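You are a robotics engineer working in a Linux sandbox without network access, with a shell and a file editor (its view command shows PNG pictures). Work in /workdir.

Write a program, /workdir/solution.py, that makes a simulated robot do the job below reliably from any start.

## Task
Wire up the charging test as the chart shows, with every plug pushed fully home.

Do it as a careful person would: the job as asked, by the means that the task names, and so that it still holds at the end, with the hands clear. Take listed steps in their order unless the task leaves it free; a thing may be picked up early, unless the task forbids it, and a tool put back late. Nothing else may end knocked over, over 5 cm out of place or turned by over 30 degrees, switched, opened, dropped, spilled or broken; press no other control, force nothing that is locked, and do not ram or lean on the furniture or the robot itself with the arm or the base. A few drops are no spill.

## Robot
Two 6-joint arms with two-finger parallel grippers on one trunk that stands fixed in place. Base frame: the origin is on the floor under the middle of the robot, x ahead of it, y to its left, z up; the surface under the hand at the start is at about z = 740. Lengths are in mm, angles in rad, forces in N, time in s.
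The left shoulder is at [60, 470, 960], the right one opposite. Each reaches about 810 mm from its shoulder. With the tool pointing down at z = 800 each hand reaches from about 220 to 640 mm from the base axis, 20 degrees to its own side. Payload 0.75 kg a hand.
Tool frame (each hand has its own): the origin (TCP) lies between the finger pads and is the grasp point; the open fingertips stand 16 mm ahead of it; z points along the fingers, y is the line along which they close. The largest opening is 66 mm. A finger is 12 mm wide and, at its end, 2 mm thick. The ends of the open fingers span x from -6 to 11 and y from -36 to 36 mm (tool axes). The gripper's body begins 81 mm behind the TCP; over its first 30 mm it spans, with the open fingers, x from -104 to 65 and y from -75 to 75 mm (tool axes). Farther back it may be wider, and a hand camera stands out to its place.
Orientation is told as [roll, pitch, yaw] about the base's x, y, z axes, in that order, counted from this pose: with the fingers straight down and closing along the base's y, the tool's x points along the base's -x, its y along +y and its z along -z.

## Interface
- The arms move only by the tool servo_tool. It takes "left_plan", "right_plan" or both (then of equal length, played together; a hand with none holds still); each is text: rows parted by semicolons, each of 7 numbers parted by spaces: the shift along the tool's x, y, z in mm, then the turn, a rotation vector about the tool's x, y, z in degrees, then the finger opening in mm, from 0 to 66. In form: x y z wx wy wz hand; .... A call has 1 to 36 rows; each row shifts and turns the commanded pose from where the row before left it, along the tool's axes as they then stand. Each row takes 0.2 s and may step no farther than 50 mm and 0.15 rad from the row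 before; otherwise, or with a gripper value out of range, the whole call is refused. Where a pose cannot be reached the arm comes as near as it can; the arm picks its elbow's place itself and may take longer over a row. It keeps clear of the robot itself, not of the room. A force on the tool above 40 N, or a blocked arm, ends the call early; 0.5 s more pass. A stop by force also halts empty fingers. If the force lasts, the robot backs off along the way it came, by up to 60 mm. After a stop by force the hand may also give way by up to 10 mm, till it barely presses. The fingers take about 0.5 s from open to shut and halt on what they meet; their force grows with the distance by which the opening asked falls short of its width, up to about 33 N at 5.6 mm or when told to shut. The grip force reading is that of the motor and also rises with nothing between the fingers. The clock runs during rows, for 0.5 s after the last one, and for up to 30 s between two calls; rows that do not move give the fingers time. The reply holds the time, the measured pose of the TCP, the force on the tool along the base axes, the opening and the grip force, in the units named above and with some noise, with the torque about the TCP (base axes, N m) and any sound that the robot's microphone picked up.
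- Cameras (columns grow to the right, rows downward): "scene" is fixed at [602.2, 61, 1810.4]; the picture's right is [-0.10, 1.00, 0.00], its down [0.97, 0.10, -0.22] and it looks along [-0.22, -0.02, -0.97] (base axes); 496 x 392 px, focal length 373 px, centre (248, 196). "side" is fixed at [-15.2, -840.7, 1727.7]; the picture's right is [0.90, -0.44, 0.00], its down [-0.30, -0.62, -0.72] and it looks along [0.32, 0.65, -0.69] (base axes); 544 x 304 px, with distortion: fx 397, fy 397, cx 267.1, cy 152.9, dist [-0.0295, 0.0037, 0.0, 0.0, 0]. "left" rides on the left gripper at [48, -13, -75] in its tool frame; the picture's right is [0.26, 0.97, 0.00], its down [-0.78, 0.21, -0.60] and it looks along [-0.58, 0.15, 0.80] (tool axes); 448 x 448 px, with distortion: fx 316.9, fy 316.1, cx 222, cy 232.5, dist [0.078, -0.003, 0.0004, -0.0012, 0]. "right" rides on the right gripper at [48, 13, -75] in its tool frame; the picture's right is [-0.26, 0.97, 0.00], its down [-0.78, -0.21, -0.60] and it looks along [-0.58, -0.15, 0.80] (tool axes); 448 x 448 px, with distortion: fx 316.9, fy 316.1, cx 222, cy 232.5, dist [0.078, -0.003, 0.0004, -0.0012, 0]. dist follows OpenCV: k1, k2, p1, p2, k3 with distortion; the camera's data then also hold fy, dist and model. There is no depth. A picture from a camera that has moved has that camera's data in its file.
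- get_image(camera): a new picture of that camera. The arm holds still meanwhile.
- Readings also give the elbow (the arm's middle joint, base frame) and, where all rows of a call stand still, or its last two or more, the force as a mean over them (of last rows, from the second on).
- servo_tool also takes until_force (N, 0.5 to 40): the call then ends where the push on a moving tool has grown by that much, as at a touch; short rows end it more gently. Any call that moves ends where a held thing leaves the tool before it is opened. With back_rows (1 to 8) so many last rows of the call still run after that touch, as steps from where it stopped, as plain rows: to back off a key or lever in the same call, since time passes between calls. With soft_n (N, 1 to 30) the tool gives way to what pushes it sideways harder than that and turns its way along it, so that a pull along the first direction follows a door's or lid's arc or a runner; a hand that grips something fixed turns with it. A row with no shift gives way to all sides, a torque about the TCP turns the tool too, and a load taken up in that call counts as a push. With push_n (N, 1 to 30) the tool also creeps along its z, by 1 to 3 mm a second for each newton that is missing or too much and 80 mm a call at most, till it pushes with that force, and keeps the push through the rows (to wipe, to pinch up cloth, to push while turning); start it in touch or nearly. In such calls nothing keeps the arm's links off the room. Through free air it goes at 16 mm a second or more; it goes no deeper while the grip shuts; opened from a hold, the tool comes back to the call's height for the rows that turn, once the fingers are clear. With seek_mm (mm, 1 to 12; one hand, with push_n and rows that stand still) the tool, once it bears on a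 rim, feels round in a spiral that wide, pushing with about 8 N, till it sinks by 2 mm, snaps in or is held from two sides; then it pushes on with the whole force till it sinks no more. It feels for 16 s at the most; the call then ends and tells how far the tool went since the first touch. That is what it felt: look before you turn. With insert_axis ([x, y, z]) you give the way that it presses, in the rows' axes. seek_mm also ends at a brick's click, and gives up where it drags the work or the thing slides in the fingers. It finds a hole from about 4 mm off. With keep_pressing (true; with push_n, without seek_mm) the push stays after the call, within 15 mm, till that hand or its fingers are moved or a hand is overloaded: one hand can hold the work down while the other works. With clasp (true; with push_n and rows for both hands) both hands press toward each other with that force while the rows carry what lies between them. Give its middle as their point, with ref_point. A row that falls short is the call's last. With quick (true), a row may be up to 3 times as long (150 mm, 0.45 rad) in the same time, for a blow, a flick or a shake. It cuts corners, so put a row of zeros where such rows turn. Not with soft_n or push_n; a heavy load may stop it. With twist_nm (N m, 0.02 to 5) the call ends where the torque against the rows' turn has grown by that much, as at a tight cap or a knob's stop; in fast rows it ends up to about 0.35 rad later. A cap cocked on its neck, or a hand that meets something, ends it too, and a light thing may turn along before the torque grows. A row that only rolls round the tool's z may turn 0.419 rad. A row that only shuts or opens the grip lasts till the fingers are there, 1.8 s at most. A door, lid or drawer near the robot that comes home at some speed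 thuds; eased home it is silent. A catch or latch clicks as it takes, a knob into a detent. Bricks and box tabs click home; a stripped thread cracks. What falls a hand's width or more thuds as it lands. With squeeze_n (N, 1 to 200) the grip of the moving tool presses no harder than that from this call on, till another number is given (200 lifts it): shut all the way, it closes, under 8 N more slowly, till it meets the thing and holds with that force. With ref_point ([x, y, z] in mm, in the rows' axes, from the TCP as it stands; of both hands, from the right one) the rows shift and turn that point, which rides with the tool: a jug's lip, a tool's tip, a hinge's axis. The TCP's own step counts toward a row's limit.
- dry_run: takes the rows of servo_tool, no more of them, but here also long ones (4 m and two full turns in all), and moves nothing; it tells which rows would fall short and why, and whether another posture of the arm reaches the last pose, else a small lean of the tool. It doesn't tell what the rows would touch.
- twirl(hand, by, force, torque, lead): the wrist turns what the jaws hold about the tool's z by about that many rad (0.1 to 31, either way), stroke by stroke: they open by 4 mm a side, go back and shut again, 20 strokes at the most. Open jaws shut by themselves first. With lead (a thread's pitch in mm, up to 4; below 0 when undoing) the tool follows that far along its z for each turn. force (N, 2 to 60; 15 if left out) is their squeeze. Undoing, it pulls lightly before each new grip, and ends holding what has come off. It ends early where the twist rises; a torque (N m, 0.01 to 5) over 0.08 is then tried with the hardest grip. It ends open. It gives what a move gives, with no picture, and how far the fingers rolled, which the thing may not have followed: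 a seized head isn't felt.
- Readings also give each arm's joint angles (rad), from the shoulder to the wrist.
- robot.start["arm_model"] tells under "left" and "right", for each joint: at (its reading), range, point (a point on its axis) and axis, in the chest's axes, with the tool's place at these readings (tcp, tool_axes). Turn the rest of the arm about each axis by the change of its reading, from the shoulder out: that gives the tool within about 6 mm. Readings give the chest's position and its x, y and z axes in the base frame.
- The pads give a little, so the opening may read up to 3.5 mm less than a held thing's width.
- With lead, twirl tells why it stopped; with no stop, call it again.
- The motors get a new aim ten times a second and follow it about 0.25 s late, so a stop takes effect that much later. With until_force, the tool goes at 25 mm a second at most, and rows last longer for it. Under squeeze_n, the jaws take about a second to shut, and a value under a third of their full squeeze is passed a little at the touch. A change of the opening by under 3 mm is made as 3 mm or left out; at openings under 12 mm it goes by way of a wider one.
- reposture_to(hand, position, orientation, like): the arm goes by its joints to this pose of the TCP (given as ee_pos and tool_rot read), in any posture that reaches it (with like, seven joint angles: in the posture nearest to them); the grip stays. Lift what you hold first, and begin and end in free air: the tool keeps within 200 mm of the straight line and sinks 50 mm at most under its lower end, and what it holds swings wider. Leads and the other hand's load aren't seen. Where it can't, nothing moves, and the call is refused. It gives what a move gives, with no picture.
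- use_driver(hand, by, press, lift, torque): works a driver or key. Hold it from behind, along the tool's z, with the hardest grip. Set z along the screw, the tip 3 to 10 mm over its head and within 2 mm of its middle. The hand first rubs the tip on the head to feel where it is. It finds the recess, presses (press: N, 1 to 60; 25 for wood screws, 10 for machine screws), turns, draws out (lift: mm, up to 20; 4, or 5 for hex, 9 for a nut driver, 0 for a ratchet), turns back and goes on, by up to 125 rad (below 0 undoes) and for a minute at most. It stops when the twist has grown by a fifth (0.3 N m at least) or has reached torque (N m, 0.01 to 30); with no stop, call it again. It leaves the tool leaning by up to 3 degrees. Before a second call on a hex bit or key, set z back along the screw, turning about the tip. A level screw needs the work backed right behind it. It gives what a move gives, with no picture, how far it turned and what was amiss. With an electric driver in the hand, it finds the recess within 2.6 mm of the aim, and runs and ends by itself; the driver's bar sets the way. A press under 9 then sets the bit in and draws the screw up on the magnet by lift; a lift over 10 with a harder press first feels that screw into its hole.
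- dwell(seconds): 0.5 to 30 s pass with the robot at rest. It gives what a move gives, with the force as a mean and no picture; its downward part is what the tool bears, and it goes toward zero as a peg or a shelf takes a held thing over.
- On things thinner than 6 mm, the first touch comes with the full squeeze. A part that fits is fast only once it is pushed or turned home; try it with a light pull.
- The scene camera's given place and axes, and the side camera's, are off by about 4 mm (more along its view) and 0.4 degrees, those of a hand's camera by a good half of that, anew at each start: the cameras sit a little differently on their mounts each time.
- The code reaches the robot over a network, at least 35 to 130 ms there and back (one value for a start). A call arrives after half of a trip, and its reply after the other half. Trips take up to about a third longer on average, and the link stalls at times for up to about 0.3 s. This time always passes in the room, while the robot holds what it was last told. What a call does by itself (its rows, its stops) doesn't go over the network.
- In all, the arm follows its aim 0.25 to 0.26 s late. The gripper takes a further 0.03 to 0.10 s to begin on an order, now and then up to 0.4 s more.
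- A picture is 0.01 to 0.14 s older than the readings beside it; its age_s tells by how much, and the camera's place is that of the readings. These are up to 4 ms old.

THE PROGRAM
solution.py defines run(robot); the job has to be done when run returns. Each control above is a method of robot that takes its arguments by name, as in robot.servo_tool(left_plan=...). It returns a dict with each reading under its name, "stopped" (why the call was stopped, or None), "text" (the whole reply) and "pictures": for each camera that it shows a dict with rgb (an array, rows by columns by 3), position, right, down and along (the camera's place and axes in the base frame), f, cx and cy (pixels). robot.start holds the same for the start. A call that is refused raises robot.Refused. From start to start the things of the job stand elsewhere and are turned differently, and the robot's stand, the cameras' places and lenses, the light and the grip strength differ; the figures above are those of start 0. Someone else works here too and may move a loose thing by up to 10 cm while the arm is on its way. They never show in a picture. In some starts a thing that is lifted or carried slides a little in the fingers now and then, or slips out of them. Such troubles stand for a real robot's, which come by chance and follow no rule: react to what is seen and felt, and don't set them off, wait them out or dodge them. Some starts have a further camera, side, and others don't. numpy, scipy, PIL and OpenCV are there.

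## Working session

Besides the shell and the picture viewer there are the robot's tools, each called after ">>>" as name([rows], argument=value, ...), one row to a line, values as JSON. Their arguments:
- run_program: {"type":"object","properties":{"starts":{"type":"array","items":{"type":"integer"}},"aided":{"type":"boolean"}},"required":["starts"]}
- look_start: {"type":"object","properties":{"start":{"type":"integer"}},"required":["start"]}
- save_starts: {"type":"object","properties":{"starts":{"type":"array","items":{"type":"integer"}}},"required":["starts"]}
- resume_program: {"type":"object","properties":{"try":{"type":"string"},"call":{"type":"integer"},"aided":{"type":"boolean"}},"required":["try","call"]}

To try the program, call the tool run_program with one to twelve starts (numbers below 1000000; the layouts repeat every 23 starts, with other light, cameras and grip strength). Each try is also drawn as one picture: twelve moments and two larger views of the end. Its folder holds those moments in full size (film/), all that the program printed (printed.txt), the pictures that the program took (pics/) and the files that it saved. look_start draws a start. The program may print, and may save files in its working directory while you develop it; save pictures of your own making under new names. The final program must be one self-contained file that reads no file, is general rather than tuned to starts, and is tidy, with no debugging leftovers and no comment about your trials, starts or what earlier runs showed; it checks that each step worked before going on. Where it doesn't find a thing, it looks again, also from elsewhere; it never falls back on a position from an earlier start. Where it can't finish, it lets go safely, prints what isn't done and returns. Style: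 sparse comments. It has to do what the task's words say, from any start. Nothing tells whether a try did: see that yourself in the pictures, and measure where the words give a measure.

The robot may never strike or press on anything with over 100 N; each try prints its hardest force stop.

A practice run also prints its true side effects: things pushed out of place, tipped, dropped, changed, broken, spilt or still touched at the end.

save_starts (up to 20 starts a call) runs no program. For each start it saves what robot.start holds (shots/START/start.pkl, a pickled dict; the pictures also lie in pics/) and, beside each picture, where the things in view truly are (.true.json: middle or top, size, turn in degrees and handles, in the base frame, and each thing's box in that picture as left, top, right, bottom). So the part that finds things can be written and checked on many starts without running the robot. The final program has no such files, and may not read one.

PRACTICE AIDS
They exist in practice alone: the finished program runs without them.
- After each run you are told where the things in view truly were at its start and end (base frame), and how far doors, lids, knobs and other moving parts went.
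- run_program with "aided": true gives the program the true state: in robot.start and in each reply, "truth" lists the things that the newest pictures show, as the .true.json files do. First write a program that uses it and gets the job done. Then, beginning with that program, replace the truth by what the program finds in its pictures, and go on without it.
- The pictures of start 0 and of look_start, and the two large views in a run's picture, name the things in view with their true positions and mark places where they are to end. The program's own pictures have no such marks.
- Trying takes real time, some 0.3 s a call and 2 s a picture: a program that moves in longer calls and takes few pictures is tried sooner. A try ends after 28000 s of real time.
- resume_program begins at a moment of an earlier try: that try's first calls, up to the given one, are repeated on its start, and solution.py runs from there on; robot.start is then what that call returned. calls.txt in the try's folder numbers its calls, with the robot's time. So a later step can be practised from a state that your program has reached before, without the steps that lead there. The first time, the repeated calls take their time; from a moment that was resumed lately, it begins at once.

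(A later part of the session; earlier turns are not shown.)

```bash
cd /workdir && cat src/c_arm.py src/d_find.py
```

```text
# ---------------------------------------------------------------- the robot

BENCH_Z, DECK_X, CRUISE, OPEN = 740.0, 170.0, 135.0, 66.0
BODY = np.array(list(itertools.product(np.linspace(-104, 65, 7), np.linspace(-75, 75, 9), (-81, -111))))
FINGER_HULL = np.array([a + (b - a) * u for solid in finger_solids(0.4)
                        for a, b in itertools.combinations(solid, 2) for u in (0, 0.25, 0.5, 0.75)])


def raised(pose):
    return at_height(pose, max(pose[0][2], CRUISE))


class Linkage:
    """Kinematics of one arm in the base frame: two links and a ball wrist."""
    JOINTS = [0, 1, 3, 4, 5, 6]

    def __init__(self, model, chest):
        at, points, axes, self.limits = (np.array(model[k])[self.JOINTS] for k in ("at", "point", "axis", "range"))
        self.shoulder, self.spin = chest + points[1], np.sign(axes[0, 2])
        self.axes = np.array([self.spin * EZ, EY, EY, self.spin * EZ, EY, self.spin * EZ])
        self.links = np.zeros((6, 3))
        self.links[1] = (points[2] - points[1]) @ turn(self.spin * at[0]) @ rod(EY * at[1]) * [1, 0, 1]
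        self.links[[2, 4], 2] = norm(points[4] - points[2]), norm(model["tcp"] - points[4])

    def unfold(self, q):
        p, R, points, axes = self.shoulder, np.eye(3), [], []
        for axis, link, angle in zip(self.axes, self.links, q):
            points.append(p)
            axes.append(R @ axis)
            R = R @ rod(axis * angle)
            p = p + R @ link
        return (p, R), np.array(points), np.array(axes)

    def forward(self, q):
        return self.unfold(q)[0]

    def levers(self, q):
        pose, points, axes = self.unfold(q)
        return np.cross(axes, pose[0] - points)

    def postures(self, pose):
        """The joint angles that reach the pose, with the wrist bent either way."""
        upper, fore, hand = norm(self.links[[1, 2, 4]])
        w = pose[0] - hand * pose[1][:, 2] - self.shoulder
        bend = math.atan2(self.links[1, 0], self.links[1, 2])
        elbow = math.acos(np.clip((w @ w - upper ** 2 - fore ** 2) / (2 * upper * fore), -1, 1))
        swing = math.atan2(w[1], w[0])
        dip = math.atan2(norm(w[:2]), w[2]) - math.atan2(fore * math.sin(elbow), upper + fore * math.cos(elbow))
        M = (turn(swing) @ rod(EY * (dip + elbow))).T @ pose[1]
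        q = np.array([swing, dip - bend, elbow + bend, math.atan2(M[1, 2], M[0, 2]),
                      math.acos(np.clip(M[2, 2], -1, 1)), math.atan2(M[2, 1], -M[2, 0])])
        q[[0, 3, 5]] *= self.spin
        return [q, wrap(q * [1, 1, 1, 1, -1, 1] + [0, 0, 0, math.pi, 0, math.pi])]

    def room(self, q):
        """How far a posture is from joint limits, a stretched elbow and a straight wrist."""
        return min((q - self.limits[:, 0]).min(), (self.limits[:, 1] - q).min(), q[2] - 0.35, abs(q[4]) - 0.04)


class Arm:
    """Moves one arm along true poses, leading each joint by its friction."""
    PLAY = np.array([5.0, 13.0, 7.0, 3.0, 5.0, 7.0]) / 1000
    STIFFNESS = np.array([80.0, 225.0, 225.0, 47.0, 78.0, 10.0])

    def __init__(self, cell, name, start):
        self.cell, self.name, self.side = cell, name, 1 if name == "left" else -1
        self.links, self.q = Linkage(start["arm_model"][name], np.array(start["chest position"])), np.zeros(6)
        self.read(start)
        self.aim, self.load, self.opening = self.q, np.zeros(6), min(self.width, OPEN)
        self.lead = np.array([-self.PLAY, self.PLAY])
        self.mount = chain(inverse(self.links.forward(self.q)), View(start["pictures"][name]).given)

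    def read(self, reply):
        get = lambda key: np.array(reply[f"{self.name}_{key}"], float)
        pose = get("ee_pos"), Rotation.from_euler("xyz", get("tool_rot")).as_matrix() @ TOOL_DOWN
        angles = get("joint angles")[Linkage.JOINTS]
        before, self.q = self.q, min(self.links.postures(pose), key=lambda q: norm(q - angles))
        self.width, self.force = float(get("width")), get("contact_force")
        return np.abs(self.q - before).max()

    def pose(self):
        return self.cell.belief.tool(self, self.q)

    def postures(self, pose):
        return self.cell.belief.postures(self, pose)

    def line(self, poses, step=35.0, q=None):
        """Joint angles along straight lines through the poses."""
        q = self.q if q is None else q
        here, path = self.cell.belief.tool(self, q), []
        for pose in poses:
            d = gap(pose, here)
            count = max(1, math.ceil(max(norm(d[:3]) / step, norm(d[3:]) / 0.11)))
            for i in range(1, count + 1):
                options = [q + wrap(p - q) for p in self.postures(nudged(here, d * i / count))]
                q = min(options, key=lambda p: norm(p - q))
                path.append(q)
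            here = pose
        return path

    def ease(self, poses, q=None):
        """The least room that the joints have on the straight way through the poses."""
        return min(map(self.links.room, self.line(poses, 25.0, q)))

    def move(self, *poses, step=35.0, rest=0, push=0.0, ramp=0):
        """Follows the poses. Over ramp more rows the tool builds up a push in N along x, or first drops it."""
        start, path = self.q, self.line(poses, step)
        load = self.links.levers(path[-1]) @ self.cell.belief.bench()[1][:, 0] * push / self.STIFFNESS / 1000
        last, lead, way, aims = start, self.aim - self.load - start, np.zeros(6), []
        loads = list(np.linspace(self.load, load, ramp + 1)[1:])
        rows = [(q, self.load) for q in path] + [(path[-1], a) for a in loads] if push else \
            [(start, a) for a in loads] + [(q, load) for q in path]
        for q, extra in rows:
            moving = np.abs(q - last) > 0.0003
            way = np.where(moving, np.sign(q - last), way)
            lead = np.where(way > 0, self.lead[1], np.where(way < 0, self.lead[0], np.clip(lead, *self.lead)))
            last = np.where(moving, q, last)
            aims.append(q + lead + extra)
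        free, self.load = not (push or self.load.any()), rows[-1][1]
        reply = self.send(aims, rest)
        if free and not reply["stopped"]:
            self.learn(way, self.q - start)
        return reply

    def learn(self, way, travel):
        """Notes how far each joint's aim has to lead it in either direction."""
        for j in np.flatnonzero(way):
            edge = int(way[j] > 0)
            change = np.clip(self.aim[j] - self.q[j] - self.lead[edge, j], -0.02, 0.02)
            far = abs(travel[j]) > 0.03
            self.lead[edge, j] += (0.7 if far else 0.4) * change
            self.lead[1 - edge, j] += (0.5 if far else 0.15) * change
        middle, play = self.lead.mean(0), np.diff(self.lead, axis=0)[0] / 2
        play = np.clip(play, 0.3 * self.PLAY, 2 * self.PLAY)
        self.lead = np.array([middle - play, middle + play])

    def send(self, aims, rest=0):
        """Plays joint aims as rows of tool steps."""
        here, rows = self.links.forward(self.aim), []
        for aim in aims:
            goal = self.links.forward(aim)
            d = gap(goal, here)
            count = max(1, math.ceil(max(norm(d[:3]) / 48, norm(d[3:]) / 0.14)))
            for i in range(count):
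                R = nudged(here, d * i / count)[1]
                rows.append([*(R.T @ d[:3] / count), *np.degrees(R.T @ d[3:] / count), self.opening])
            here, self.aim = goal, aim
        rows += [[0] * 6 + [self.opening]] * rest
        for i in range(0, len(rows), 36):
            plan = "; ".join(" ".join(f"{v:.3f}" for v in row) for row in rows[i:i + 36])
            reply = self.cell.call("servo_tool", **{self.name + "_plan": plan})
            if reply["stopped"]:
                self.aim, self.load = self.q, np.zeros(6)
                break
        return reply

    def swing(self, q, splits=2):
        """Goes to a posture joint by joint through free air, in shorter hops if need be."""
        position, R = self.links.forward(q)
        try:
            self.cell.call("reposture_to", hand=self.name, position=position.tolist(), like=np.insert(q, 2, 0).tolist(),
                           orientation=Rotation.from_matrix(R @ TOOL_DOWN).as_euler("xyz").tolist())
            self.aim = q
        except self.cell.robot.Refused:
            log("REFUSED", splits, self.q, q)  #D
            if not splits:
                raise Trouble("the arm finds no way to change its posture")
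            halfway = (self.q + q) / 2
            halfway[4] = math.copysign(max(abs(halfway[4]), 0.3), halfway[4])
            self.swing(halfway, splits - 1)
            self.swing(q, splits - 1)

    def travel(self, pose, q=None):
        """Goes over everything on the bench to a pose, arriving in posture q."""
        way = [raised(self.pose()), raised(pose)]
        q = max(self.postures(way[1]), key=self.links.room) if q is None else q
        if self.ease(way) > 0.08 and norm(self.line(way)[-1] - q) < 0.2:
            return self.move(*way, pose, step=45, rest=1)
        if self.pose()[0][2] < CRUISE - 10:
            self.move(way[0])
        self.swing(q)
        return self.move(pose, rest=1)

    def park(self):
        pose = chain(inverse(self.cell.belief.bench()), (np.array([290, 400 * self.side, BENCH_Z + 220]), lean(0)))
        if norm(pose[0] - self.pose()[0]) > 40:
            self.opening = OPEN
            self.travel(pose, self.postures(pose)[0])

    def grip(self, opening):
        self.opening = opening
        return self.send([], 2)

    def settle(self, pose, point=PINCH, within=0.5, tries=5, axes=(1, 1, 1)):
        """Corrects the pose till the given point of the tool is close to its place."""
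        for left in range(tries, -1, -1):
            here = self.pose()
            miss = norm((pose[0] + pose[1] @ point - here[0] - here[1] @ point) * axes)
            if (miss < within and norm(gap(pose, here)[3:]) < 0.025) or not left:
                return miss
            self.move(pose)


class Belief:
    """Kalman filter for the bench, the phones, and each arm's joint offsets, camera mount and flex."""
    ROW, PHONE = slice(0, 4), slice(4, 13)
    OFFSET = {"left": slice(13, 19), "right": slice(31, 37)}
    MOUNT = {"left": slice(19, 25), "right": slice(37, 43)}
    FLEX = {"left": slice(25, 31), "right": slice(43, 49)}
    FLEXING = spread(0.45, 0.2)

    def __init__(self, row):
        arm = np.r_[np.radians([1.2, 0.8, 0.8, 3, 2, 3]), spread(0.3, 0.25), self.FLEXING]
        self.x = np.r_[row, np.zeros(45)]
        self.doubt = np.diag(np.r_[10, 10, 3, 0.02, np.tile([3, 1, 0.01], 3), arm, arm] ** 2)

    def bench(self, x=None):
        x = self.x if x is None else x
        return x[:3], turn(x[3])

    def phones(self):
        return self.x[self.PHONE].reshape(3, 3)

    def solids(self):
        solids = SOLIDS.copy()
        solids[3:, :, 0] += self.phones()[:, :1]
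        return solids

    def socket(self, name):
        _, y, part = SOCKETS[name]
        dx, dy, yaw = self.phones()[part - 1] if part else np.zeros(3)
        return np.array([dx, y + dy, SOCKET_Z - (0.2 if part else 0)]), turn(yaw)

    def tool(self, arm, q, x=None):
        x = self.x if x is None else x
        pose = nudged(arm.links.forward(q + x[self.OFFSET[arm.name]]), x[self.FLEX[arm.name]])
        return chain(inverse(self.bench(x)), pose)

    def postures(self, arm, pose):
        true = arm.links.postures(nudged(chain(self.bench(), pose), -self.x[self.FLEX[arm.name]]))
        return [q - self.x[self.OFFSET[arm.name]] for q in true]

    def mount(self, arm, x=None):
        return nudged(arm.mount, (self.x if x is None else x)[self.MOUNT[arm.name]])

    def camera(self, arm, x=None):
        return chain(self.tool(arm, arm.q, x), self.mount(arm, x))

    def travelled(self, arm, angle):
        """What a picture told about the arm's flex fades as the arm moves on."""
        i, keep = self.FLEX[arm.name], math.exp(-angle / 0.15)
        self.x[i] *= keep
        self.doubt[i] *= keep
        self.doubt[:, i] *= keep
        self.doubt[i, i] += np.diag(self.FLEXING ** 2) * (1 - keep ** 2)

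    def loosen(self, part, sigma):
        i = 1 + 3 * part + np.arange(3)
        self.doubt[i, i] += np.square(sigma)

    def motion(self, view, arm):
        """How the camera's pose follows the state."""
        view.pose = self.camera(arm)
        J = np.zeros((6, len(self.x)))
        for i in np.r_[self.ROW, self.OFFSET[arm.name], self.MOUNT[arm.name], self.FLEX[arm.name]]:
            J[:, i] = gap(self.camera(arm, self.x + np.eye(len(self.x))[i] * 1e-4), view.pose) / 1e-4
        return J

    def slopes(self, view, motion, points, parts):
        """How the pixels of landmarks follow the state: points by picture axes by state."""
        pull = view.slopes(points)
        J = np.concatenate([-pull, np.cross(pull, (points - view.pose[0])[:, None])], 2) @ motion
        for part, y in enumerate(PHONES.values(), 1):
            i, j = parts == part, 1 + 3 * part
            swing = np.cross(EZ, points[i] - EY * y - [*self.phones()[part - 1, :2], 0])
            J[i, :, j:j + 2] = pull[i, :, :2]
            J[i, :, j + 2] = np.einsum("nkj,nj->nk", pull[i], swing)
        return J

    def visible(self, view):
        points, tangents = MARKS.placed(self.phones())
        uv, normals = view.edges(points, tangents)
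        ray = view.pose[0] - points
        ok = view.shows(uv) & ((unit(ray) * MARKS.facing).sum(1) > 0.12) & (-ray @ view.pose[1][:, 2] > 20)
        size = view.focal[0] / norm(ray)
        ok &= (size > 0.75) | (MARKS.part > 0) | (MARKS.weight < 1) | (MARKS.step.sum(1) > 0)
        i = np.flatnonzero(ok)
        i = i[~hidden(points[i], view.pose[0], self.solids())]
        return i, points[i], uv[i], normals[i]

    def follow_phones(self, view):
        """Looks for each phone along its cradle; tells whether one has slid."""
        field, i, slid = view.gradients(), self.visible(view)[0], False
        points, tangents = MARKS.placed(self.phones())
        for part in (1, 2, 3):
            own = i[MARKS.part[i] == part]
            shifts, scores = np.arange(-45, 3, 0.5) - self.phones()[part - 1, 0], []
            if len(own) < 40:
                continue
            for shift in np.r_[0, shifts]:
                uv, normals = view.edges(points[own] + EX * shift, tangents[own])
                seen = [view.sample(uv[None], field[..., k:k + 3])[0] * normals[:, k // 3, None] for k in (0, 3)]
                scores.append((sum(seen) * MARKS.step[own]).sum(1) @ (np.abs(tangents[own, 1]) * view.shows(uv)))
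            shift = shifts[np.argmax(scores[1:])]
            if abs(shift) > 1.5 and max(scores) > 1.3 * max(scores[0], 2):
                self.x[1 + 3 * part] += shift
                self.loosen(part, [1.5, 0.5, 0.005])
                log("PHONE", part, len(own), shift, scores[0], max(scores))  #D
                slid = True
        return slid

    def absorb(self, view, arm):
        """Fits the landmarks to a picture; returns the share of them that was found."""
< truncated lines 316-485 >
...   stations = [(*options[i][:2], cells[gains[i] > 0.9, 1].mean()) for i in chosen]
    return sorted(stations, key=lambda s: (s[0].name, s[1][0][1] * s[0].side))


class Layer:
    """One picture laid flat on the bench, a cell per mm: how orange, how dark and how sharply seen."""
    CORNER, EXTENT = np.array([-360.0, -560.0]), (400, 1120)

    def __init__(self, view, solids):
        cells = np.dstack([np.moveaxis(np.indices(self.EXTENT), 0, -1) + self.CORNER, np.full(self.EXTENT, 3.0)])
        uv, coarse, self.view = view.project(cells), cells[2::4, 2::4], view
        behind = hidden(coarse.reshape(-1, 3), view.pose[0], solids + [[-3] * 3, [3] * 3]) | within(coarse.reshape(-1, 3), solids, 3)
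        maps = np.dstack([sharpness(view, coarse), behind.reshape(coarse.shape[:2])])
        sharp, behind = np.moveaxis(cv2.resize(maps, self.EXTENT[::-1]), 2, 0)
        seen = view.shows(uv) & (behind < 0.5)
        self.quality = cv2.GaussianBlur(sharp, (0, 0), 6).astype(np.float32) * seen
        flat = view.sample(uv, view.soft)
        bare = flat[seen & (cells[..., 0] > -250)]
        white = np.median(bare, 0) + 1 if len(bare) else np.ones(3, np.float32)
        view.soft, flat = view.soft * white.mean() / white, flat * white.mean() / white
        grey = np.where(seen, flat.max(2), 0)
        around = cv2.morphologyEx(grey, cv2.MORPH_CLOSE, np.ones((25, 25), np.uint8))
        self.orange = np.clip(orange(flat) / (flat[..., 0] + 20) / 0.28 - 0.2, 0, 1) * seen
        off_bench = np.clip(3 - 4 * around / white.mean(), 0, 0.6)
        self.dark = np.clip((around - grey) / (around + white.mean()) / 0.25 - 0.3, off_bench, 1) * seen * (1 - self.orange)
        self.flat = flat  #D

    @classmethod
    def index(cls, points):
        i = np.clip((points[..., :2] - cls.CORNER).round().astype(int), 0, np.array(cls.EXTENT) - 1)
        return i[..., 0], i[..., 1]

    def behind(self, points):
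        """The cells that lie behind these points as the camera sees them."""
        eye = self.view.pose[0]
        return self.index(points + (points - eye) * (points[..., 2:] - 3) / (eye[2] - points[..., 2:]))

    def strangers(self, plug):
        """A map that is 1 where something other than this plug and its cord shows, 0 where nothing does, else NaN."""
        own = np.zeros(self.EXTENT, np.uint8)
        body, cord = (np.array(self.behind(points), np.int32).T[:, ::-1].copy()
                      for points in (plug_corners(plug.kind, plug.pose, 1.2), plug.cord[:45]))
        cv2.fillConvexPoly(own, cv2.convexHull(body), 1)
        cv2.polylines(own, [cord], False, 1, 7)
        cv2.polylines(own, [cord[:4]], False, 1, 10)
        nose = self.behind(placed(np.array([plug.half * EX, (plug.half + plug.nose) * EX]), plug.pose))
        cv2.polylines(own, [np.array(nose, np.int32).T[:, ::-1].copy()], False, 1, round(2 * plug.half[1]))
        shows = np.maximum(self.orange * (1 if plug.kind == "round" else 1 - own), (self.dark - 0.33) * (1 - own))
        shows = cv2.dilate((shows > 0.3).astype(np.float32), np.ones((3, 3), np.uint8))
        return np.where((self.quality < 0.3) | (own > shows), np.nan, shows)


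class Plug:
    def __init__(self, kind, pose, score=1.0, socket=None):
        self.kind, self.pose, self.score, self.socket = kind, pose, score, socket
        self.cord = self.anchor = None
        self.half, _, self.nose = PLUGS[kind]

    def tail(self):
        return self.pose[0] - self.pose[1][:, 0] * self.half[0]

    def upright(self):
        return abs(self.pose[1][2, 2]) > 0.7

    def level(self):
        return self.pose[0], turn(heading(self.pose[1]))

    def across(self):
        return 2 * self.half[1 if self.upright() else 2]

    def near(self, other):
        return self.kind == other.kind and norm(self.pose[0] - other.pose[0]) < 8

    def solid(self):
        return np.array([self.pose[0] - self.half, self.pose[0] + self.half])


def contrast(view, kind, pose):
    """How well a plug's outline parts its colour from the surroundings, from 0 to 1."""
    uv, normals = view.edges(*plug_outline(view, kind, pose))
    ok, size = view.shows(uv), view.focal[0] / norm(pose[0] - view.pose[0])
    if ok.mean() < 0.4:
        return 0.0
    inner, outer, far = (view.sample((uv + normals * d)[None, ok], view.soft)[0]
                         for d in (0.8 + 0.5 * size, -0.8 - 0.5 * size, -2 - 3 * size))
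    if kind == "round":
        step = (outer.mean(1) - inner.mean(1)) / (0.45 * np.median(far) + 5)
    else:
        step = (orange(inner) / (inner[:, 0] + 20) - np.maximum(orange(outer) / (outer[:, 0] + 20), 0)) / 0.22
    return float(np.clip(step, 0, 1).mean())


def identify(view, kind, place, yaw, slack=2.0, search=0):
    """The plug of a kind, lying flat or on its side, that best explains the picture at a place."""
    found, R = [], np.kron(np.eye(2), turn(yaw))
    doubt = R @ np.diag(spread([slack, slack, 0.6], [2, 0.8, 8]) ** 2) @ R.T
    for roll in (0,) if kind == "round" else (0, 1):
        pose = np.r_[place[:2], PLUGS[kind][0][2 - roll]], turn(yaw) @ rod(EX * roll * math.pi / 2)
        pose = fit_plug(view, kind, pose, doubt, (5, 4, 3, 2, 2) if search else (3, 2, 2), search)[0]
        found.append(Plug(kind, pose, contrast(view, kind, pose) * (1 - 0.1 * roll)))
    return max(found, key=lambda plug: plug.score)


def cheapest_pairs(costs, count, missing):
    """The cheapest choice of count pairs (row, column) in which no index occurs twice."""
    @functools.lru_cache(None)
    def solve(free, left):
        if not left or len(free) < 2:
            return missing * left, ()
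        options = [solve(free[1:], left)]
        for j in free[1:]:
            pair = min((free[0], j), (j, free[0]), key=lambda p: costs[p])
            if costs[pair] < missing:
                total, rest = solve(tuple(k for k in free[1:] if k != j), left - 1)
                options.append((total + costs[pair], (pair, *rest)))
        return min(options)

    return solve(tuple(range(len(costs))), count)


class Survey:
    """The loose plugs on the bench and the cords between them, from pictures taken above it."""
    LENGTH, STEP = 296.0, 3.0

    def __init__(self, layers):
        self.layers, self.quality = layers, np.array([layer.quality for layer in layers])
        self.colours = {False: np.array([layer.orange for layer in layers]), True: np.array([layer.dark for layer in layers])}
        best = self.quality.argmax(0)[None]
        self.mosaic = {black: np.take_along_axis(maps, best, 0)[0] for black, maps in self.colours.items()}
        self.clutter = np.maximum(*self.mosaic.values())

    def blobs(self, black):
        """Places and headings of things shaped like a plug with a cord at one end."""
        grid, scores = np.moveaxis(np.indices((81, 81)), 0, -1) - 40.0, []
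        yaws, side = np.radians(np.arange(0, 360, 10)), 8 if black else 11
        for yaw in yaws:
            x, y = np.moveaxis(grid @ turn(yaw)[:2, :2], 2, 0)
            y = np.abs(y)
            zones = [(1.0, (np.abs(x) < 13) & (y < side - 4)), (-0.6, (np.abs(x) < 13) & (y > side) & (y < side + 4)),
                     (0.15, (x < -17) & (x > -30) & (y < 1.5)), (-0.25, (x < -18) & (x > -26) & (y > 5) & (y < 9)),
                     (-0.3, (x > 17 + 10 * black) & (x < 23 + 14 * black) & (y < 5))]
            scores.append(cv2.filter2D(self.mosaic[black], -1, sum(w * z / z.sum() for w, z in zones).astype(np.float32)))
        scores = np.array(scores)
        best = scores.max(0)
        peaks = np.argwhere((best > 0.55) & (best == cv2.dilate(best, np.ones((17, 17), np.uint8))))
        peaks = sorted(map(tuple, peaks), key=lambda p: -best[p])[:14]
        return [(p + Layer.CORNER, yaws[scores[:, p[0], p[1]].argmax()]) for p in peaks]

    def candidates(self, kinds):
        """For each thing that may be a plug, what it would be as either end of a lead."""
        found = []
        for place, yaw in self.blobs("round" in kinds):
            cells = Layer.index(place + oval(0, 0, 16, 16))
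            view = max(self.layers, key=lambda layer: layer.quality[cells].min() + layer.quality[cells].mean()).view
            ends = [identify(view, kind, place, yaw) for kind in kinds]
            if max(end.score for end in ends) > 0.45 and not any(ends[0].near(other[0]) for other in found):
                found.append(ends)
            log("   candidate", place, round(math.degrees(yaw)), [(round(p.score, 2), p.upright()) for p in ends])  #D
        return found

    def cord_at(self, points, z, black):
        """How much the pictures speak for a cord at these places and this height."""
        eyes = np.array([layer.view.pose[0] for layer in self.layers])[:, None]
        flat = points + (points - eyes[..., :2]) * (z - 3) / (eyes[..., 2:] - z)
        cells = np.arange(len(eyes))[:, None], *Layer.index(flat)
        weight = self.quality[cells] ** 8
        return ((self.colours[black][cells] * weight).sum(0) + 0.6e-5) / (weight.sum(0) + 1e-5)

    def trace(self, plug, ends):
        """The best smooth cord of the right length from a plug to each of the ends: its cost and its points."""
        bends = np.radians([-24, -16, -10, -5, 0, 5, 10, 16, 24])
        place, way, cost = plug.tail()[None, :2], np.array([heading(plug.pose[1]) + math.pi]), np.zeros(1)
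        rise, trail, best = plug.pose[0][2] - 4, [], [(70.0, 60, 0)] * len(ends)
        for length in np.arange(self.STEP, self.LENGTH + 40, self.STEP):
            z = 3 + rise * math.cos(min(length / 130, 1) * math.pi / 2) ** 2
            way = (way[:, None] + bends).ravel()
            place = np.repeat(place, len(bends), 0) + self.STEP * np.c_[np.cos(way), np.sin(way)]
            cost = (cost[:, None] + 5 * bends ** 2).ravel()
            order = np.argsort(cost)
            cell = np.c_[place / 1.5, way / 0.17][order].round().astype(int) @ [1000000, 1000, 1]
            keep = order[np.unique(cell, return_index=True)[1]]
            cost[keep] += 2 * (1 - self.cord_at(place[keep], z, plug.kind == "round")) ** 2
            keep = keep[np.argsort(cost[keep])[:1500]]
            keep = keep[cost[keep] < cost[keep[0]] + 16]
            place, way, cost = place[keep], way[keep], cost[keep]
            trail.append((place, z, keep // len(bends)))
            short = (length - self.LENGTH + 0.25 * rise) / (8 if plug.socket else 4)
            for i, end in enumerate(ends if length > 200 else ()):
                total = cost + (norm(place - end.tail()[:2]) / 2.5) ** 2 + (wrap(way - heading(end.pose[1])) / 0.3) ** 2
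                best[i] = min(best[i], (total.min() + 8 * math.log(1 + short ** 2 / 8), len(trail), total.argmin()))
        cords = []
        for _, count, i in best:
            points = []
            for places, z, parents in trail[count - 1::-1]:
                points.append([*places[i], z])
                i = parents[i]
            cords.append(np.array([plug.tail(), *points[::-1]]))
        return [option[0] for option in best], cords

    def leads(self, kinds, count, seated, before):
        """Pairs the plugs up by their cords and by what lay there before; gives (end, end, margin) for each lead."""
        ends = [[plug if plug.kind == kind else None for kind in kinds] for plug in seated] + self.candidates(kinds)
        plugs = [max(filter(None, options), key=lambda plug: plug.score) for options in ends]
        traces = [self.trace(plug, plugs) for plug in plugs]
        cords = np.array([trace[0] for trace in traces]).reshape(len(plugs), len(plugs))
        cords[:, :len(seated)] = cords[:len(seated)].T - 40
        cords[:len(seated)] = cords[:, :len(seated)].T
        costs = np.full(cords.shape, np.inf)
        for i, j in itertools.permutations(range(len(ends)), 2):
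            a, b = ends[i][0], ends[j][1]
            if a and b and not (a.socket and b.socket):
                known = any(a.near(c) and b.near(d) or a.near(d) and b.near(c) for c, d, _ in before)
                costs[i, j] = (cords[i, j] + cords[j, i]) / 2 + 30 * (2 - a.score - b.score) - 8 * known
        total, chosen = cheapest_pairs(costs, count, 75)
        leads = []
        for i, j in chosen:
            others, a, b = costs.copy(), ends[i][0], ends[j][1]
            others[i, j] = others[j, i] = np.inf
            a.cord, b.cord = traces[i][1][j], traces[j][1][i]
            for fixed, loose, cost in ((a, b, traces[i][0][j]), (b, a, traces[j][0][i])):
                if fixed.socket:
                    loose.anchor, loose.cord = fixed.tail(), fixed.cord[::-1] if cost < 70 else loose.cord
            leads.append((a, b, cheapest_pairs(others, count, 75)[0] - total))
            log("  lead", *[(p.socket or p.pose[0][:2].round(), round(math.degrees(heading(p.pose[1]))), round(p.score, 2)) for p in (a, b)], "cost %.0f margin %.0f" % (costs[i, j], leads[-1][2]))  #D
        sketch(self, leads)  #D
        return leads

    def litter(self, pose):
        """Area in square mm of cords and plugs around a place where a plug could be laid."""
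        points = np.moveaxis(np.mgrid[-35:30, -22:23, 0:1], 0, -1)
        return float(self.clutter[Layer.index(placed(points, pose))].sum())


class Surroundings:
    """The space near a plug that other plugs and cords may take up: what no picture shows to be empty."""

    def __init__(self, survey, plug, seated):
        points = np.mgrid[-130:131:2, -130:131:2, 2:56:2].reshape(3, -1).T + at_height(plug.pose, 0)[0]
        aloft = sum((norm(points - other.tail()) < 170 for other in seated), np.zeros(len(points)))
        points = points[(points[:, 0] < -3) & ((points[:, 2] < 11) | (aloft > 0))]
        shown = np.zeros(len(points), bool)
        for layer in sorted(survey.layers, key=lambda layer: -layer.quality[Layer.index(plug.pose[0])]):
            state = layer.strangers(plug)[layer.behind(points)]
            points, shown = points[state != 0], (shown | (state == 1))[state != 0]
        stub = np.mgrid[-45:31:2, -2:3:2, -4:3:2].reshape(3, -1).T
        self.points = np.vstack([points[shown], *(other.tail() + stub for other in seated)])
        self.weights = 0.025 + 0.04 * ((self.points[:, 0] > -75) & (self.points[:, 2] > 15))

    def in_jaws(self, tool, width, opening):
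        """About how many mm of cord the fingers would meet as they come in along their axis and shut."""
        x, y, z = placed(self.points, inverse(tool)).T
        depth, y = PINCH[2] - z, np.abs(y)
        swept = (depth > -2) & (depth < 55) & (np.abs(x - PINCH[0] + 0.085 * depth) < 6 + 0.29 * depth)
        return self.weights @ (swept & (y < opening / 2 + 2.5 + 0.435 * depth) & ((y > width / 2 - 2) | (depth < 8)))

    def over(self, plug, pose):
        """About how many mm of cord lie over a plug that is to be lifted from this pose."""
        x, y, z = placed(self.points, inverse(pose)).T
        return self.weights @ ((x > -plug.half[0] - 8) & (x < plug.half[0] + plug.nose + 3) & (np.abs(y) < plug.half[1] + 3) & (z > 0))
```

```bash
cd /workdir && sed -n 314,421p src/c_arm.py; sed -n 1,66p src/d_find.py
```

```text
    def absorb(self, view, arm):
        """Fits the landmarks to a picture; returns the share of them that was found."""
        first, prior = self.x.copy(), np.linalg.inv(self.doubt)
        motion = self.motion(view, arm)

        def update(J, error, weight):
            H = J.T @ (J * weight[:, None]) + prior
            return H, np.linalg.solve(H, J.T @ (weight * error) - prior @ (self.x - first))

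        i, points, uv, normals = self.visible(view)
        if len(i) < 20:
            return 0.0
        J = self.slopes(view, motion, points, MARKS.part[i])
        blur = np.sqrt(np.median(np.einsum("nkj,nkj->nk", J @ self.doubt, J).max(1)))
        if blur > 3:
            wide = blur > 8
            goal = view.slide(uv, normals, MARKS.step[i], int(min(3 * blur + 8, 70)),
                              np.radians([-7.5, -5, -2.5, 0, 2.5, 5, 7.5] if wide else [0]),
                              (0.92, 0.96, 1, 1.04, 1.08) if wide else (1,))
            self.x = self.x + update(J.reshape(2 * len(i), -1), (goal - uv).ravel(), np.full(2 * len(i), 1 / len(i)))[1]
        share = 0.0
        for reach in (7, 5, 4, 3, 2, 2, 1.5) if blur > 3 else (4, 3, 2, 1.5):
            motion = self.motion(view, arm)
            i, points, uv, normals = self.visible(view)
            if len(i) < 20:
                share = 0.0
                break
            offset, weight = view.seek(uv, normals, MARKS.step[i], reach)
            J = np.einsum("nk,nkj->nj", normals, self.slopes(view, motion, points, MARKS.part[i]))
            error, trust = offset, MARKS.weight[i] * weight * min(3, 250 / len(i))
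            for _ in range(3):
                H, d = update(J, offset, robust(trust, error, reach))
                error = offset - J @ d
            self.x = self.x + d
            share = float(((np.abs(error) < 0.8) & (weight > 0.2)).mean())
        if share < 0.7: log("absorb", arm.name, "n", len(i), "blur %.1f share %.2f" % (blur, share))  #D
        if share > 0.45:
            self.doubt = np.linalg.inv(H)
        else:
            self.x = first
        view.pose = self.camera(arm)
        view.marks = i  #D
        return share


class Cell:
    """The robot with what is known about its surroundings."""

    def __init__(self, robot):
        self.robot, self.belief = robot, Belief([0, 0, BENCH_Z, 0])
        self.arms = {name: Arm(self, name, robot.start) for name in HANDS}
        self.active, self.seated, self.snaps, self.pops = None, set(), 0, 0

    def call(self, tool, **arguments):
        reply = getattr(self.robot, tool)(**arguments)
        if "left_ee_pos" in reply:
            for arm in self.arms.values():
                self.belief.travelled(arm, arm.read(reply))
        heard = " ".join(line for line in reply["text"].splitlines() if line.startswith("heard"))
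        self.snaps += "snap" in heard
        self.pops += "pop" in heard
        record(self, tool, arguments, reply)  #D
        return reply

    def picture(self, camera):
        return View(self.call("get_image", camera=camera)["pictures"][camera])

    def frame(self, arm, view):
        """Gives a hand's picture its pose and hides the fingers."""
        view.pose = self.belief.mount(arm)
        for solid in finger_solids(arm.width):
            view.cover(solid, 4)
        view.pose = self.belief.camera(arm)
        return view

    def absorb(self, view, arm):
        """Refines the calibration with a hand's picture, if it shows the devices."""
        share = self.belief.absorb(view, arm)
        if share > 0.45 and self.belief.follow_phones(view):
            share = self.belief.absorb(view, arm)
        return share

    def look(self, arm):
        view = self.frame(arm, self.picture(arm.name))
        self.absorb(view, arm)
        return view

    def take_turn(self, arm):
        self.active = arm
        for other in self.arms.values():
            if other is not arm:
                other.park()

    def plug_in(self, socket):
        kind = SOCKETS[socket][0]
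        return Plug(kind, chain(self.belief.socket(socket), (-EX * PLUGS[kind][0][0], np.eye(3))), socket=socket)

    def solids(self, without=None):
        """Boxes around the devices and the plugs that sit in them."""
        return np.array([*self.belief.solids(), *(self.plug_in(s).solid() for s in self.seated if s != without)])

    def clear(self, arm, pose, opening, without=None):
        """Whether the open hand keeps off the bench, the devices and the robot's deck."""
        fingers = placed(FINGER_HULL + np.sign(FINGER_HULL) * EY * opening / 2, pose)
        base, body = chain(self.belief.bench(), pose), placed(BODY, pose)
        wrist = backed(base, arm.links.links[4, 2])[0] - arm.links.shoulder
        return body[:, 2].min() > 5 and placed(BODY, base)[:, 0].min() > DECK_X and norm(wrist[:2]) > 150 and \
            not within(np.r_[body, fingers], self.solids(without), 2.0).any()


# ---------------------------------------------------------------- finding things

def find_row(view, floor):
    """How well the coloured devices match a picture, and the bench's place (x, y, z, yaw) in the base frame."""
    cell, (red, green, blue) = 4.0, np.moveaxis(view.soft, 2, 0)
    red, blue = (c / np.median(c / (green + 1)) for c in (red, blue))
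    tints = {"red": red - 2 * green + np.minimum(blue, green), "green": green - np.maximum(red, blue),
             "yellow": np.minimum(red, green) - blue - np.abs(red - green), "blue": blue - 0.5 * (red + green)}
    level = np.maximum(np.maximum(red, green), blue) + 25
    xs, ys = np.arange(0, 1100, cell), np.arange(-1000, 1000, cell)
    uv = view.project(np.stack([*np.meshgrid(xs, ys, indexing="ij"), np.full((len(xs), len(ys)), floor + 45)], -1))
    maps = {k: np.clip(view.sample(uv, (t / level).astype(np.float32)) / 0.15 - 0.3, 0, 1) * view.shows(uv)
            for k, t in tints.items()}
    tops = [(k, 74, y, 74, 36) for k, y in PHONES.items()] + [("blue", 42, -218, 42, 42)]
    best = (-np.inf, None)
    for yaw in np.radians(np.arange(-30, 31, 2.0)):
        local = np.stack(np.meshgrid(np.arange(-90, 91), np.arange(-110, 111), indexing="ij"), -1) * cell
        local, total = local @ turn(yaw)[:2, :2], 0
        for colour, x, y, a, b in tops:
            out = (np.abs(local - [x, y]) - [a, b]).max(-1)
            rim, around = (out < 0) & (out > -9), (out > 5) & (out < 18)
            kernel = (rim / rim.sum() - around / around.sum()).astype(np.float32)
            total = total + cv2.filter2D(maps[colour], -1, kernel, borderType=cv2.BORDER_CONSTANT) / len(tops)
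        i, j = np.unravel_index(total.argmax(), total.shape)
        if total[i, j] > best[0]:
            best = float(total[i, j]), np.array([xs[i], ys[j], floor, yaw])
    return best


def sharpness(view, points):
    """Pixels per mm on the bench in the worst direction, less for a slanting look."""
    J = view.slopes(points)[..., :2]
    squares, area = (J * J).sum((-1, -2)) / 2, J[..., 0, 0] * J[..., 1, 1] - J[..., 0, 1] * J[..., 1, 0]
    least = np.sqrt(np.maximum(squares - np.sqrt(np.maximum(squares ** 2 - area ** 2, 0)), 0))
    return least * unit(view.pose[0] - points)[..., 2] * view.shows(view.project(points))


def choose_stations(cell, height):
    """Few hand poses whose pictures together show the bench in front of the devices: (arm, pose, y in view)."""
    cells = np.array([[x, y, 0.0] for x in range(-290, 10, 20) for y in range(-480, 461, 20)] +
                     [[x, y + d, SOCKET_Z] for _, y, _ in SOCKETS.values() for x in (-35, -15, 5) for d in (-15, 0, 15)] * 2)
    options = []
    for arm in cell.arms.values():
        view = cell.frame(arm, View(cell.robot.start["pictures"][arm.name]))
        view.free = cv2.erode(view.free, np.ones((21, 21), np.uint8), borderValue=0)
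        for x, y, tilt, yaw in itertools.product((-280, -220, -160, -100), range(-120, 481, 40), (-20, -8, 4, 16),
                                                 np.radians([0, -30, -60, -90])):
            pose = np.array([x, y * arm.side, height]), lean(tilt, yaw * arm.side)
            if arm.links.room(arm.postures(pose)[0]) > 0.2:
                view.pose = chain(pose, cell.belief.mount(arm))
                options.append((arm, pose, np.sqrt(np.clip((sharpness(view, cells) - 0.35) / 0.45, 0, 1))))
    gains, chosen = np.array([option[2] for option in options]), []

    def best(others):
        return int(np.maximum(gains, gains[others].max(0, initial=0)).sum(1).argmax())

    while len(chosen) < 10 and gains[chosen].max(0, initial=0).mean() < 0.99:
        chosen.append(best(chosen))
        for i in 2 * list(range(len(chosen))):
            chosen[i] = best(chosen[:i] + chosen[i + 1:])
    log("stations", len(options), [(options[i][0].name, options[i][1][0]) for i in chosen], gains[chosen].max(0).mean())  #D
    stations = [(*options[i][:2], cells[gains[i] > 0.9, 1].mean()) for i in chosen]
    return sorted(stations, key=lambda s: (s[0].name, s[1][0][1] * s[0].side))
```

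```bash
cd /workdir && cat src/e_hand.py
```

```text
# ---------------------------------------------------------------- handling plugs

LIFT, STAND_OFF, CORD = 62.0, 28.0, 4.0


class Grasp:
    """The tool's pose in the level frame of a plug that it pinches, on the body or so many steps down the cord.

    A plug that stands on its side is rolled by an angle as it is laid down, so that it falls flat.
    """

    def __init__(self, plug, tilt, flip=0, along=-2.0, space=7.0, steps=0, roll=0.0):
        R = lean(tilt, math.pi * flip)
        self.pose = np.array([along, 0, 3.9 * abs(math.sin(math.radians(tilt))) - 2.7]) - R @ PINCH, R
        self.plug, self.steps, self.width = plug, steps, CORD if steps else plug.across()
        self.opening, self.roll, self.mess = self.width + 2 * space, roll, 0.0
        self.cost = 0.08 * (40 - tilt) + flip + 0.15 * abs(along + 2) + 0.3 * (7 - space)
        if steps:
            self.cost += 0.15 * steps + (3 if plug.upright() else 7)
            dx, dy, _ = plug.cord[steps - 2] - plug.cord[steps + 2]
            spot = np.r_[plug.cord[steps, :2], 3.3], turn(math.atan2(dy, dx))
            self.pose = chain(inverse(plug.level()), chain(spot, self.pose))
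        self.how = tilt, flip, along, space, steps  #D

    def tool(self):
        return chain(self.plug.level(), self.pose)

    def among(self, surroundings):
        self.mess = surroundings.in_jaws(self.tool(), self.width, self.opening)
        self.cost += self.mess
        return self

    def slack(self, pose):
        """Whether the plug can be at this pose without tugging at its other end, if that is plugged in."""
        if self.plug.anchor is None:
            return True
        then, now = (norm(placed(PINCH, chain(p, self.pose))[:2] - self.plug.anchor[:2]) for p in (pose, self.plug.level()))
        return then < max(now + 1, 225 - 2.3 * self.steps)

    def fits(self, arm, pose=None):
        """Whether the arm has room to hold the plug so at a pose, by default where it lies."""
        tool = chain(pose or self.plug.level(), self.pose)
        return max(map(arm.links.room, arm.postures(tool))) > 0.06 and arm.cell.clear(arm, tool, self.opening, self.plug.socket)


class Way:
    """One arm's way to take a plug, slide it out, lift it and bring it to a goal."""

    def __init__(self, arm, grasp, out, goal):
        goal = goal[0] + EZ * 2.5 * abs(grasp.roll), goal[1] @ rod(EX * grasp.roll)
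        self.arm, self.grasp, self.out, self.goal, self.cost = arm, grasp, out, goal, math.inf
        if all(grasp.slack(pose) and grasp.fits(arm, shifted(pose, EZ * z)) for z in (0, 15, 30) for pose in (goal, out)):
            route = [backed(grasp.tool(), 40), grasp.tool()]
            route += [chain(pose, grasp.pose) for pose in (out, at_height(out, LIFT), at_height(goal, LIFT), goal)]
            ease, self.posture = max(((arm.ease(route, q), q) for q in arm.postures(raised(route[0]))), key=lambda o: o[0])
            if ease > 0.06:
                self.cost = grasp.cost + 20 * max(0, 0.25 - ease)


def holders(cell, grasps):
    """The arms and grasps that can take a plug where it lies, the best first."""
    return [(arm, grasp) for grasp in sorted(grasps, key=lambda grasp: grasp.cost) for arm in cell.arms.values() if grasp.fits(arm)]


def best_way(options, goal, outs=None):
    """The cheapest way for one of the holders; outs are (cost, pose) from which the plug may be lifted."""
    best = None
    for arm, grasp in options:
        if best and grasp.cost >= best.cost:
            break
        for extra, out in (outs or [(0, grasp.plug.level())]) if grasp.fits(arm, goal) else ():
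            way = Way(arm, grasp, out, goal)
            way.cost += extra / (1 + grasp.steps / 8)
            if way.cost < math.inf:
                best = way if not best or way.cost < best.cost else best
                break
    return best


def ways_out(plug, surroundings):
    """Poses to slide a plug to before it is lifted, with a cost for what lies over it there."""
    start, outs = plug.level(), []
    for slide in [0 * EX] + [-unit(start[1][:, 0] + EX * k) * far for k in (0, 1.5) for far in (28, 50, 75)]:
        pose = shifted(start, slide + EZ * 2 * slide.any())
        outs.append((0.6 * surroundings.over(plug, pose) + 0.04 * norm(slide), pose))
    return sorted(outs, key=lambda out: out[0])


class Hold:
    """A plug in a hand; held is its pose in the tool frame."""

    def __init__(self, arm, grasp, held):
        self.cell, self.arm, self.plug, self.width, self.held = arm.cell, arm, grasp.plug, grasp.width, held
        self.reach, self.pops = self.plug.half[0] + self.plug.nose, self.cell.pops

    def pose(self):
        return chain(self.arm.pose(), self.held)

    def tool(self, pose):
        return chain(pose, inverse(self.held))

    def lost(self):
        return self.arm.width < self.width - 4.5

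    def move(self, *poses, **how):
        reply = self.arm.move(*map(self.tool, poses), **how)
        if self.lost():
            raise Trouble("the plug slipped out of the fingers")
        return reply

    def carry(self, *poses, step):
        self.move(*poses, step=step, rest=1)
        if self.cell.pops > self.pops:
            raise Trouble("another plug was pulled out")

    def look(self, mm, degrees):
        """Finds how the plug lies in the fingers and where the hand is against the devices."""
        view, before = self.cell.frame(self.arm, self.cell.picture(self.arm.name)), self.pose()
        R = np.kron(np.eye(2), before[1])

        def fit(sigma, reaches):
            return fit_plug(view, self.plug.kind, before, R @ np.diag(sigma ** 2) @ R.T, reaches)[::2]

        pose, share = fit(spread(mm, degrees), (6, 4, 3, 2, 2))
        log("   hand %.2f" % share, show(gap(pose, before)), "w", self.arm.width)  #D
        if share < 0.7:
            slid = fit(spread([4, 0.5, 2], [2, 8, 2]), (22, 14, 8, 4, 2, 2))
            log("   wide %.2f" % slid[1], show(gap(slid[0], before)))  #D
            if slid[1] > max(share + 0.2, 0.55):
                pose, share = slid
        snap(view, "hand", [plug_outline(view, self.plug.kind, pose)[0]])  #D
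        if share < 0.35:
            raise Trouble("the plug cannot be made out in the fingers")
        self.held = chain(inverse(self.arm.pose()), pose)
        view.cover(plug_corners(self.plug.kind, pose), 3)
        self.cell.absorb(view, self.arm)

    def facing(self, socket, depth, aside=(0, 0)):
        """The plug's pose with its tip that deep in a socket."""
        return chain(self.cell.belief.socket(socket), (np.array([depth - self.reach, *aside]), np.eye(3)))

    def tip(self, socket):
        """Where the tip is in the socket's frame."""
        return chain(inverse(self.cell.belief.socket(socket)), chain(self.pose(), (EX * self.reach, np.eye(3))))[0]

    def back_phone(self, socket):
        """Slides a phone that sits forward in its cradle against the back stop."""
        belief, part = self.cell.belief, SOCKETS[socket][2]
        if part and belief.phones()[part - 1, 0] < -2:
            log("back phone", belief.phones()[part - 1])  #D
            self.move(self.facing(socket, -4))
            self.move(self.facing(socket, 0), step=1.5, push=3, ramp=2)
            belief.x[1 + 3 * part] = 0
            belief.loosen(part, [1.5, 0.5, 0.005])
            self.move(self.facing(socket, 0), step=2.5, push=5, ramp=2)
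            log("backed", self.tip(socket))  #D
            return True

    def press(self, socket):
        """Pushes harder for as long as the plug goes in; tells whether it seems to be home."""
        snaps, first = self.cell.snaps, self.tip(socket)[0]
        for force in (15, 19, 23, 27, 31):
            reply = self.move(shifted(self.pose(), EX * 0.8), push=force, ramp=2)
            depth = self.tip(socket)[0]
            log("   press", force, self.tip(socket), self.arm.force)  #D
            if self.cell.snaps > snaps:
                return True
            if reply["stopped"] or force >= 19 and depth < 4 and depth < first + 0.9:
                break
        return depth > self.plug.nose - 0.5

    def insert(self, socket):
        """Sets the tip on the socket and pushes the plug home; after a miss it backs off and aims anew."""
        drift, snaps = np.zeros(2), self.cell.snaps
        for aim in pairs(0, 0, 0, 0, 0, 0, 0, 1, 0, -1, 1.2, 0, -1.2, 0, 0, 2, 0, -2):
            self.move(self.facing(socket, -15), self.facing(socket, -7), step=8, ramp=2 * self.arm.load.any())
            self.look(0.3, [0.5, 1.5, 0.5])
            tool = self.tool(self.facing(socket, self.plug.nose))
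            if self.arm.ease([tool]) < 0.03 or not self.cell.clear(self.arm, tool, self.width, socket):
                raise Trouble("the plug sits askew in the fingers")
            if not self.back_phone(socket):
                self.move(self.facing(socket, -4, aim - drift))
            before = self.tip(socket)  #D
            self.move(self.facing(socket, 0.3, aim - drift), step=1.5, push=10, ramp=3)
            landed = self.tip(socket)
            log("  tap aim", aim, "drift", drift, "from", before, "landed", landed, self.arm.force)  #D
            if self.cell.snaps > snaps or self.press(socket):
                return
            drift += 0.3 * np.clip(landed[1:] - aim, -1.5, 1.5)
        raise Trouble("the plug does not go in")

    def release(self):
        """Drops the push, opens the fingers and draws them back."""
        arm = self.arm
        if arm.load.any():
            arm.move(arm.pose(), ramp=4)
        arm.grip(self.width + 11)
        arm.move(backed(arm.pose(), 36), step=12, rest=1)

    def lay(self, pose):
        self.move(at_height(self.pose(), LIFT), at_height(pose, LIFT), shifted(pose, EZ * 8), step=25)
        self.move(shifted(pose, EZ * 1.5), step=3)
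        self.release()


def pinch(arm, grasp):
    """Closes in along the fingers on a plug that has just been seen, and shuts them."""
    cell, plug, take = arm.cell, grasp.plug, grasp.tool()
    arm.settle(backed(take, 13), within=1.8, tries=3)
    arm.move(take, step=3)
    miss, held = arm.settle(take, within=1.1, tries=2), inverse(grasp.pose)
    if miss > 4:
        raise Trouble("the fingers did not come down around the plug")
    if not grasp.steps:
        view, R = cell.frame(arm, cell.picture(arm.name)), np.kron(np.eye(2), plug.level()[1])
        doubt = R @ np.diag(spread([1.2, 1.2, 0.7], [1, 0.5, 2]) ** 2) @ R.T
        pose, _, share = fit_plug(view, plug.kind, plug.pose, doubt, (7, 4, 3, 2, 2))
        log("  at miss %.1f share %.2f" % (miss, share), show(gap(pose, plug.pose)), show(gap(arm.pose(), take)))  #D
        snap(view, "at", [plug_outline(view, plug.kind, pose)[0]])  #D
        if share < 0.3:
            raise Trouble("the plug is not between the fingers")
        place, R = chain(inverse(arm.pose()), (pose[0], turn(heading(pose[1]))))
        held = place * [1, 0, 1], rod(EY * unrod(R @ held[1].T)[1]) @ held[1]
    arm.grip(0)
    log("  width", arm.width, grasp.width)  #D
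    return Hold(arm, grasp, held)
```

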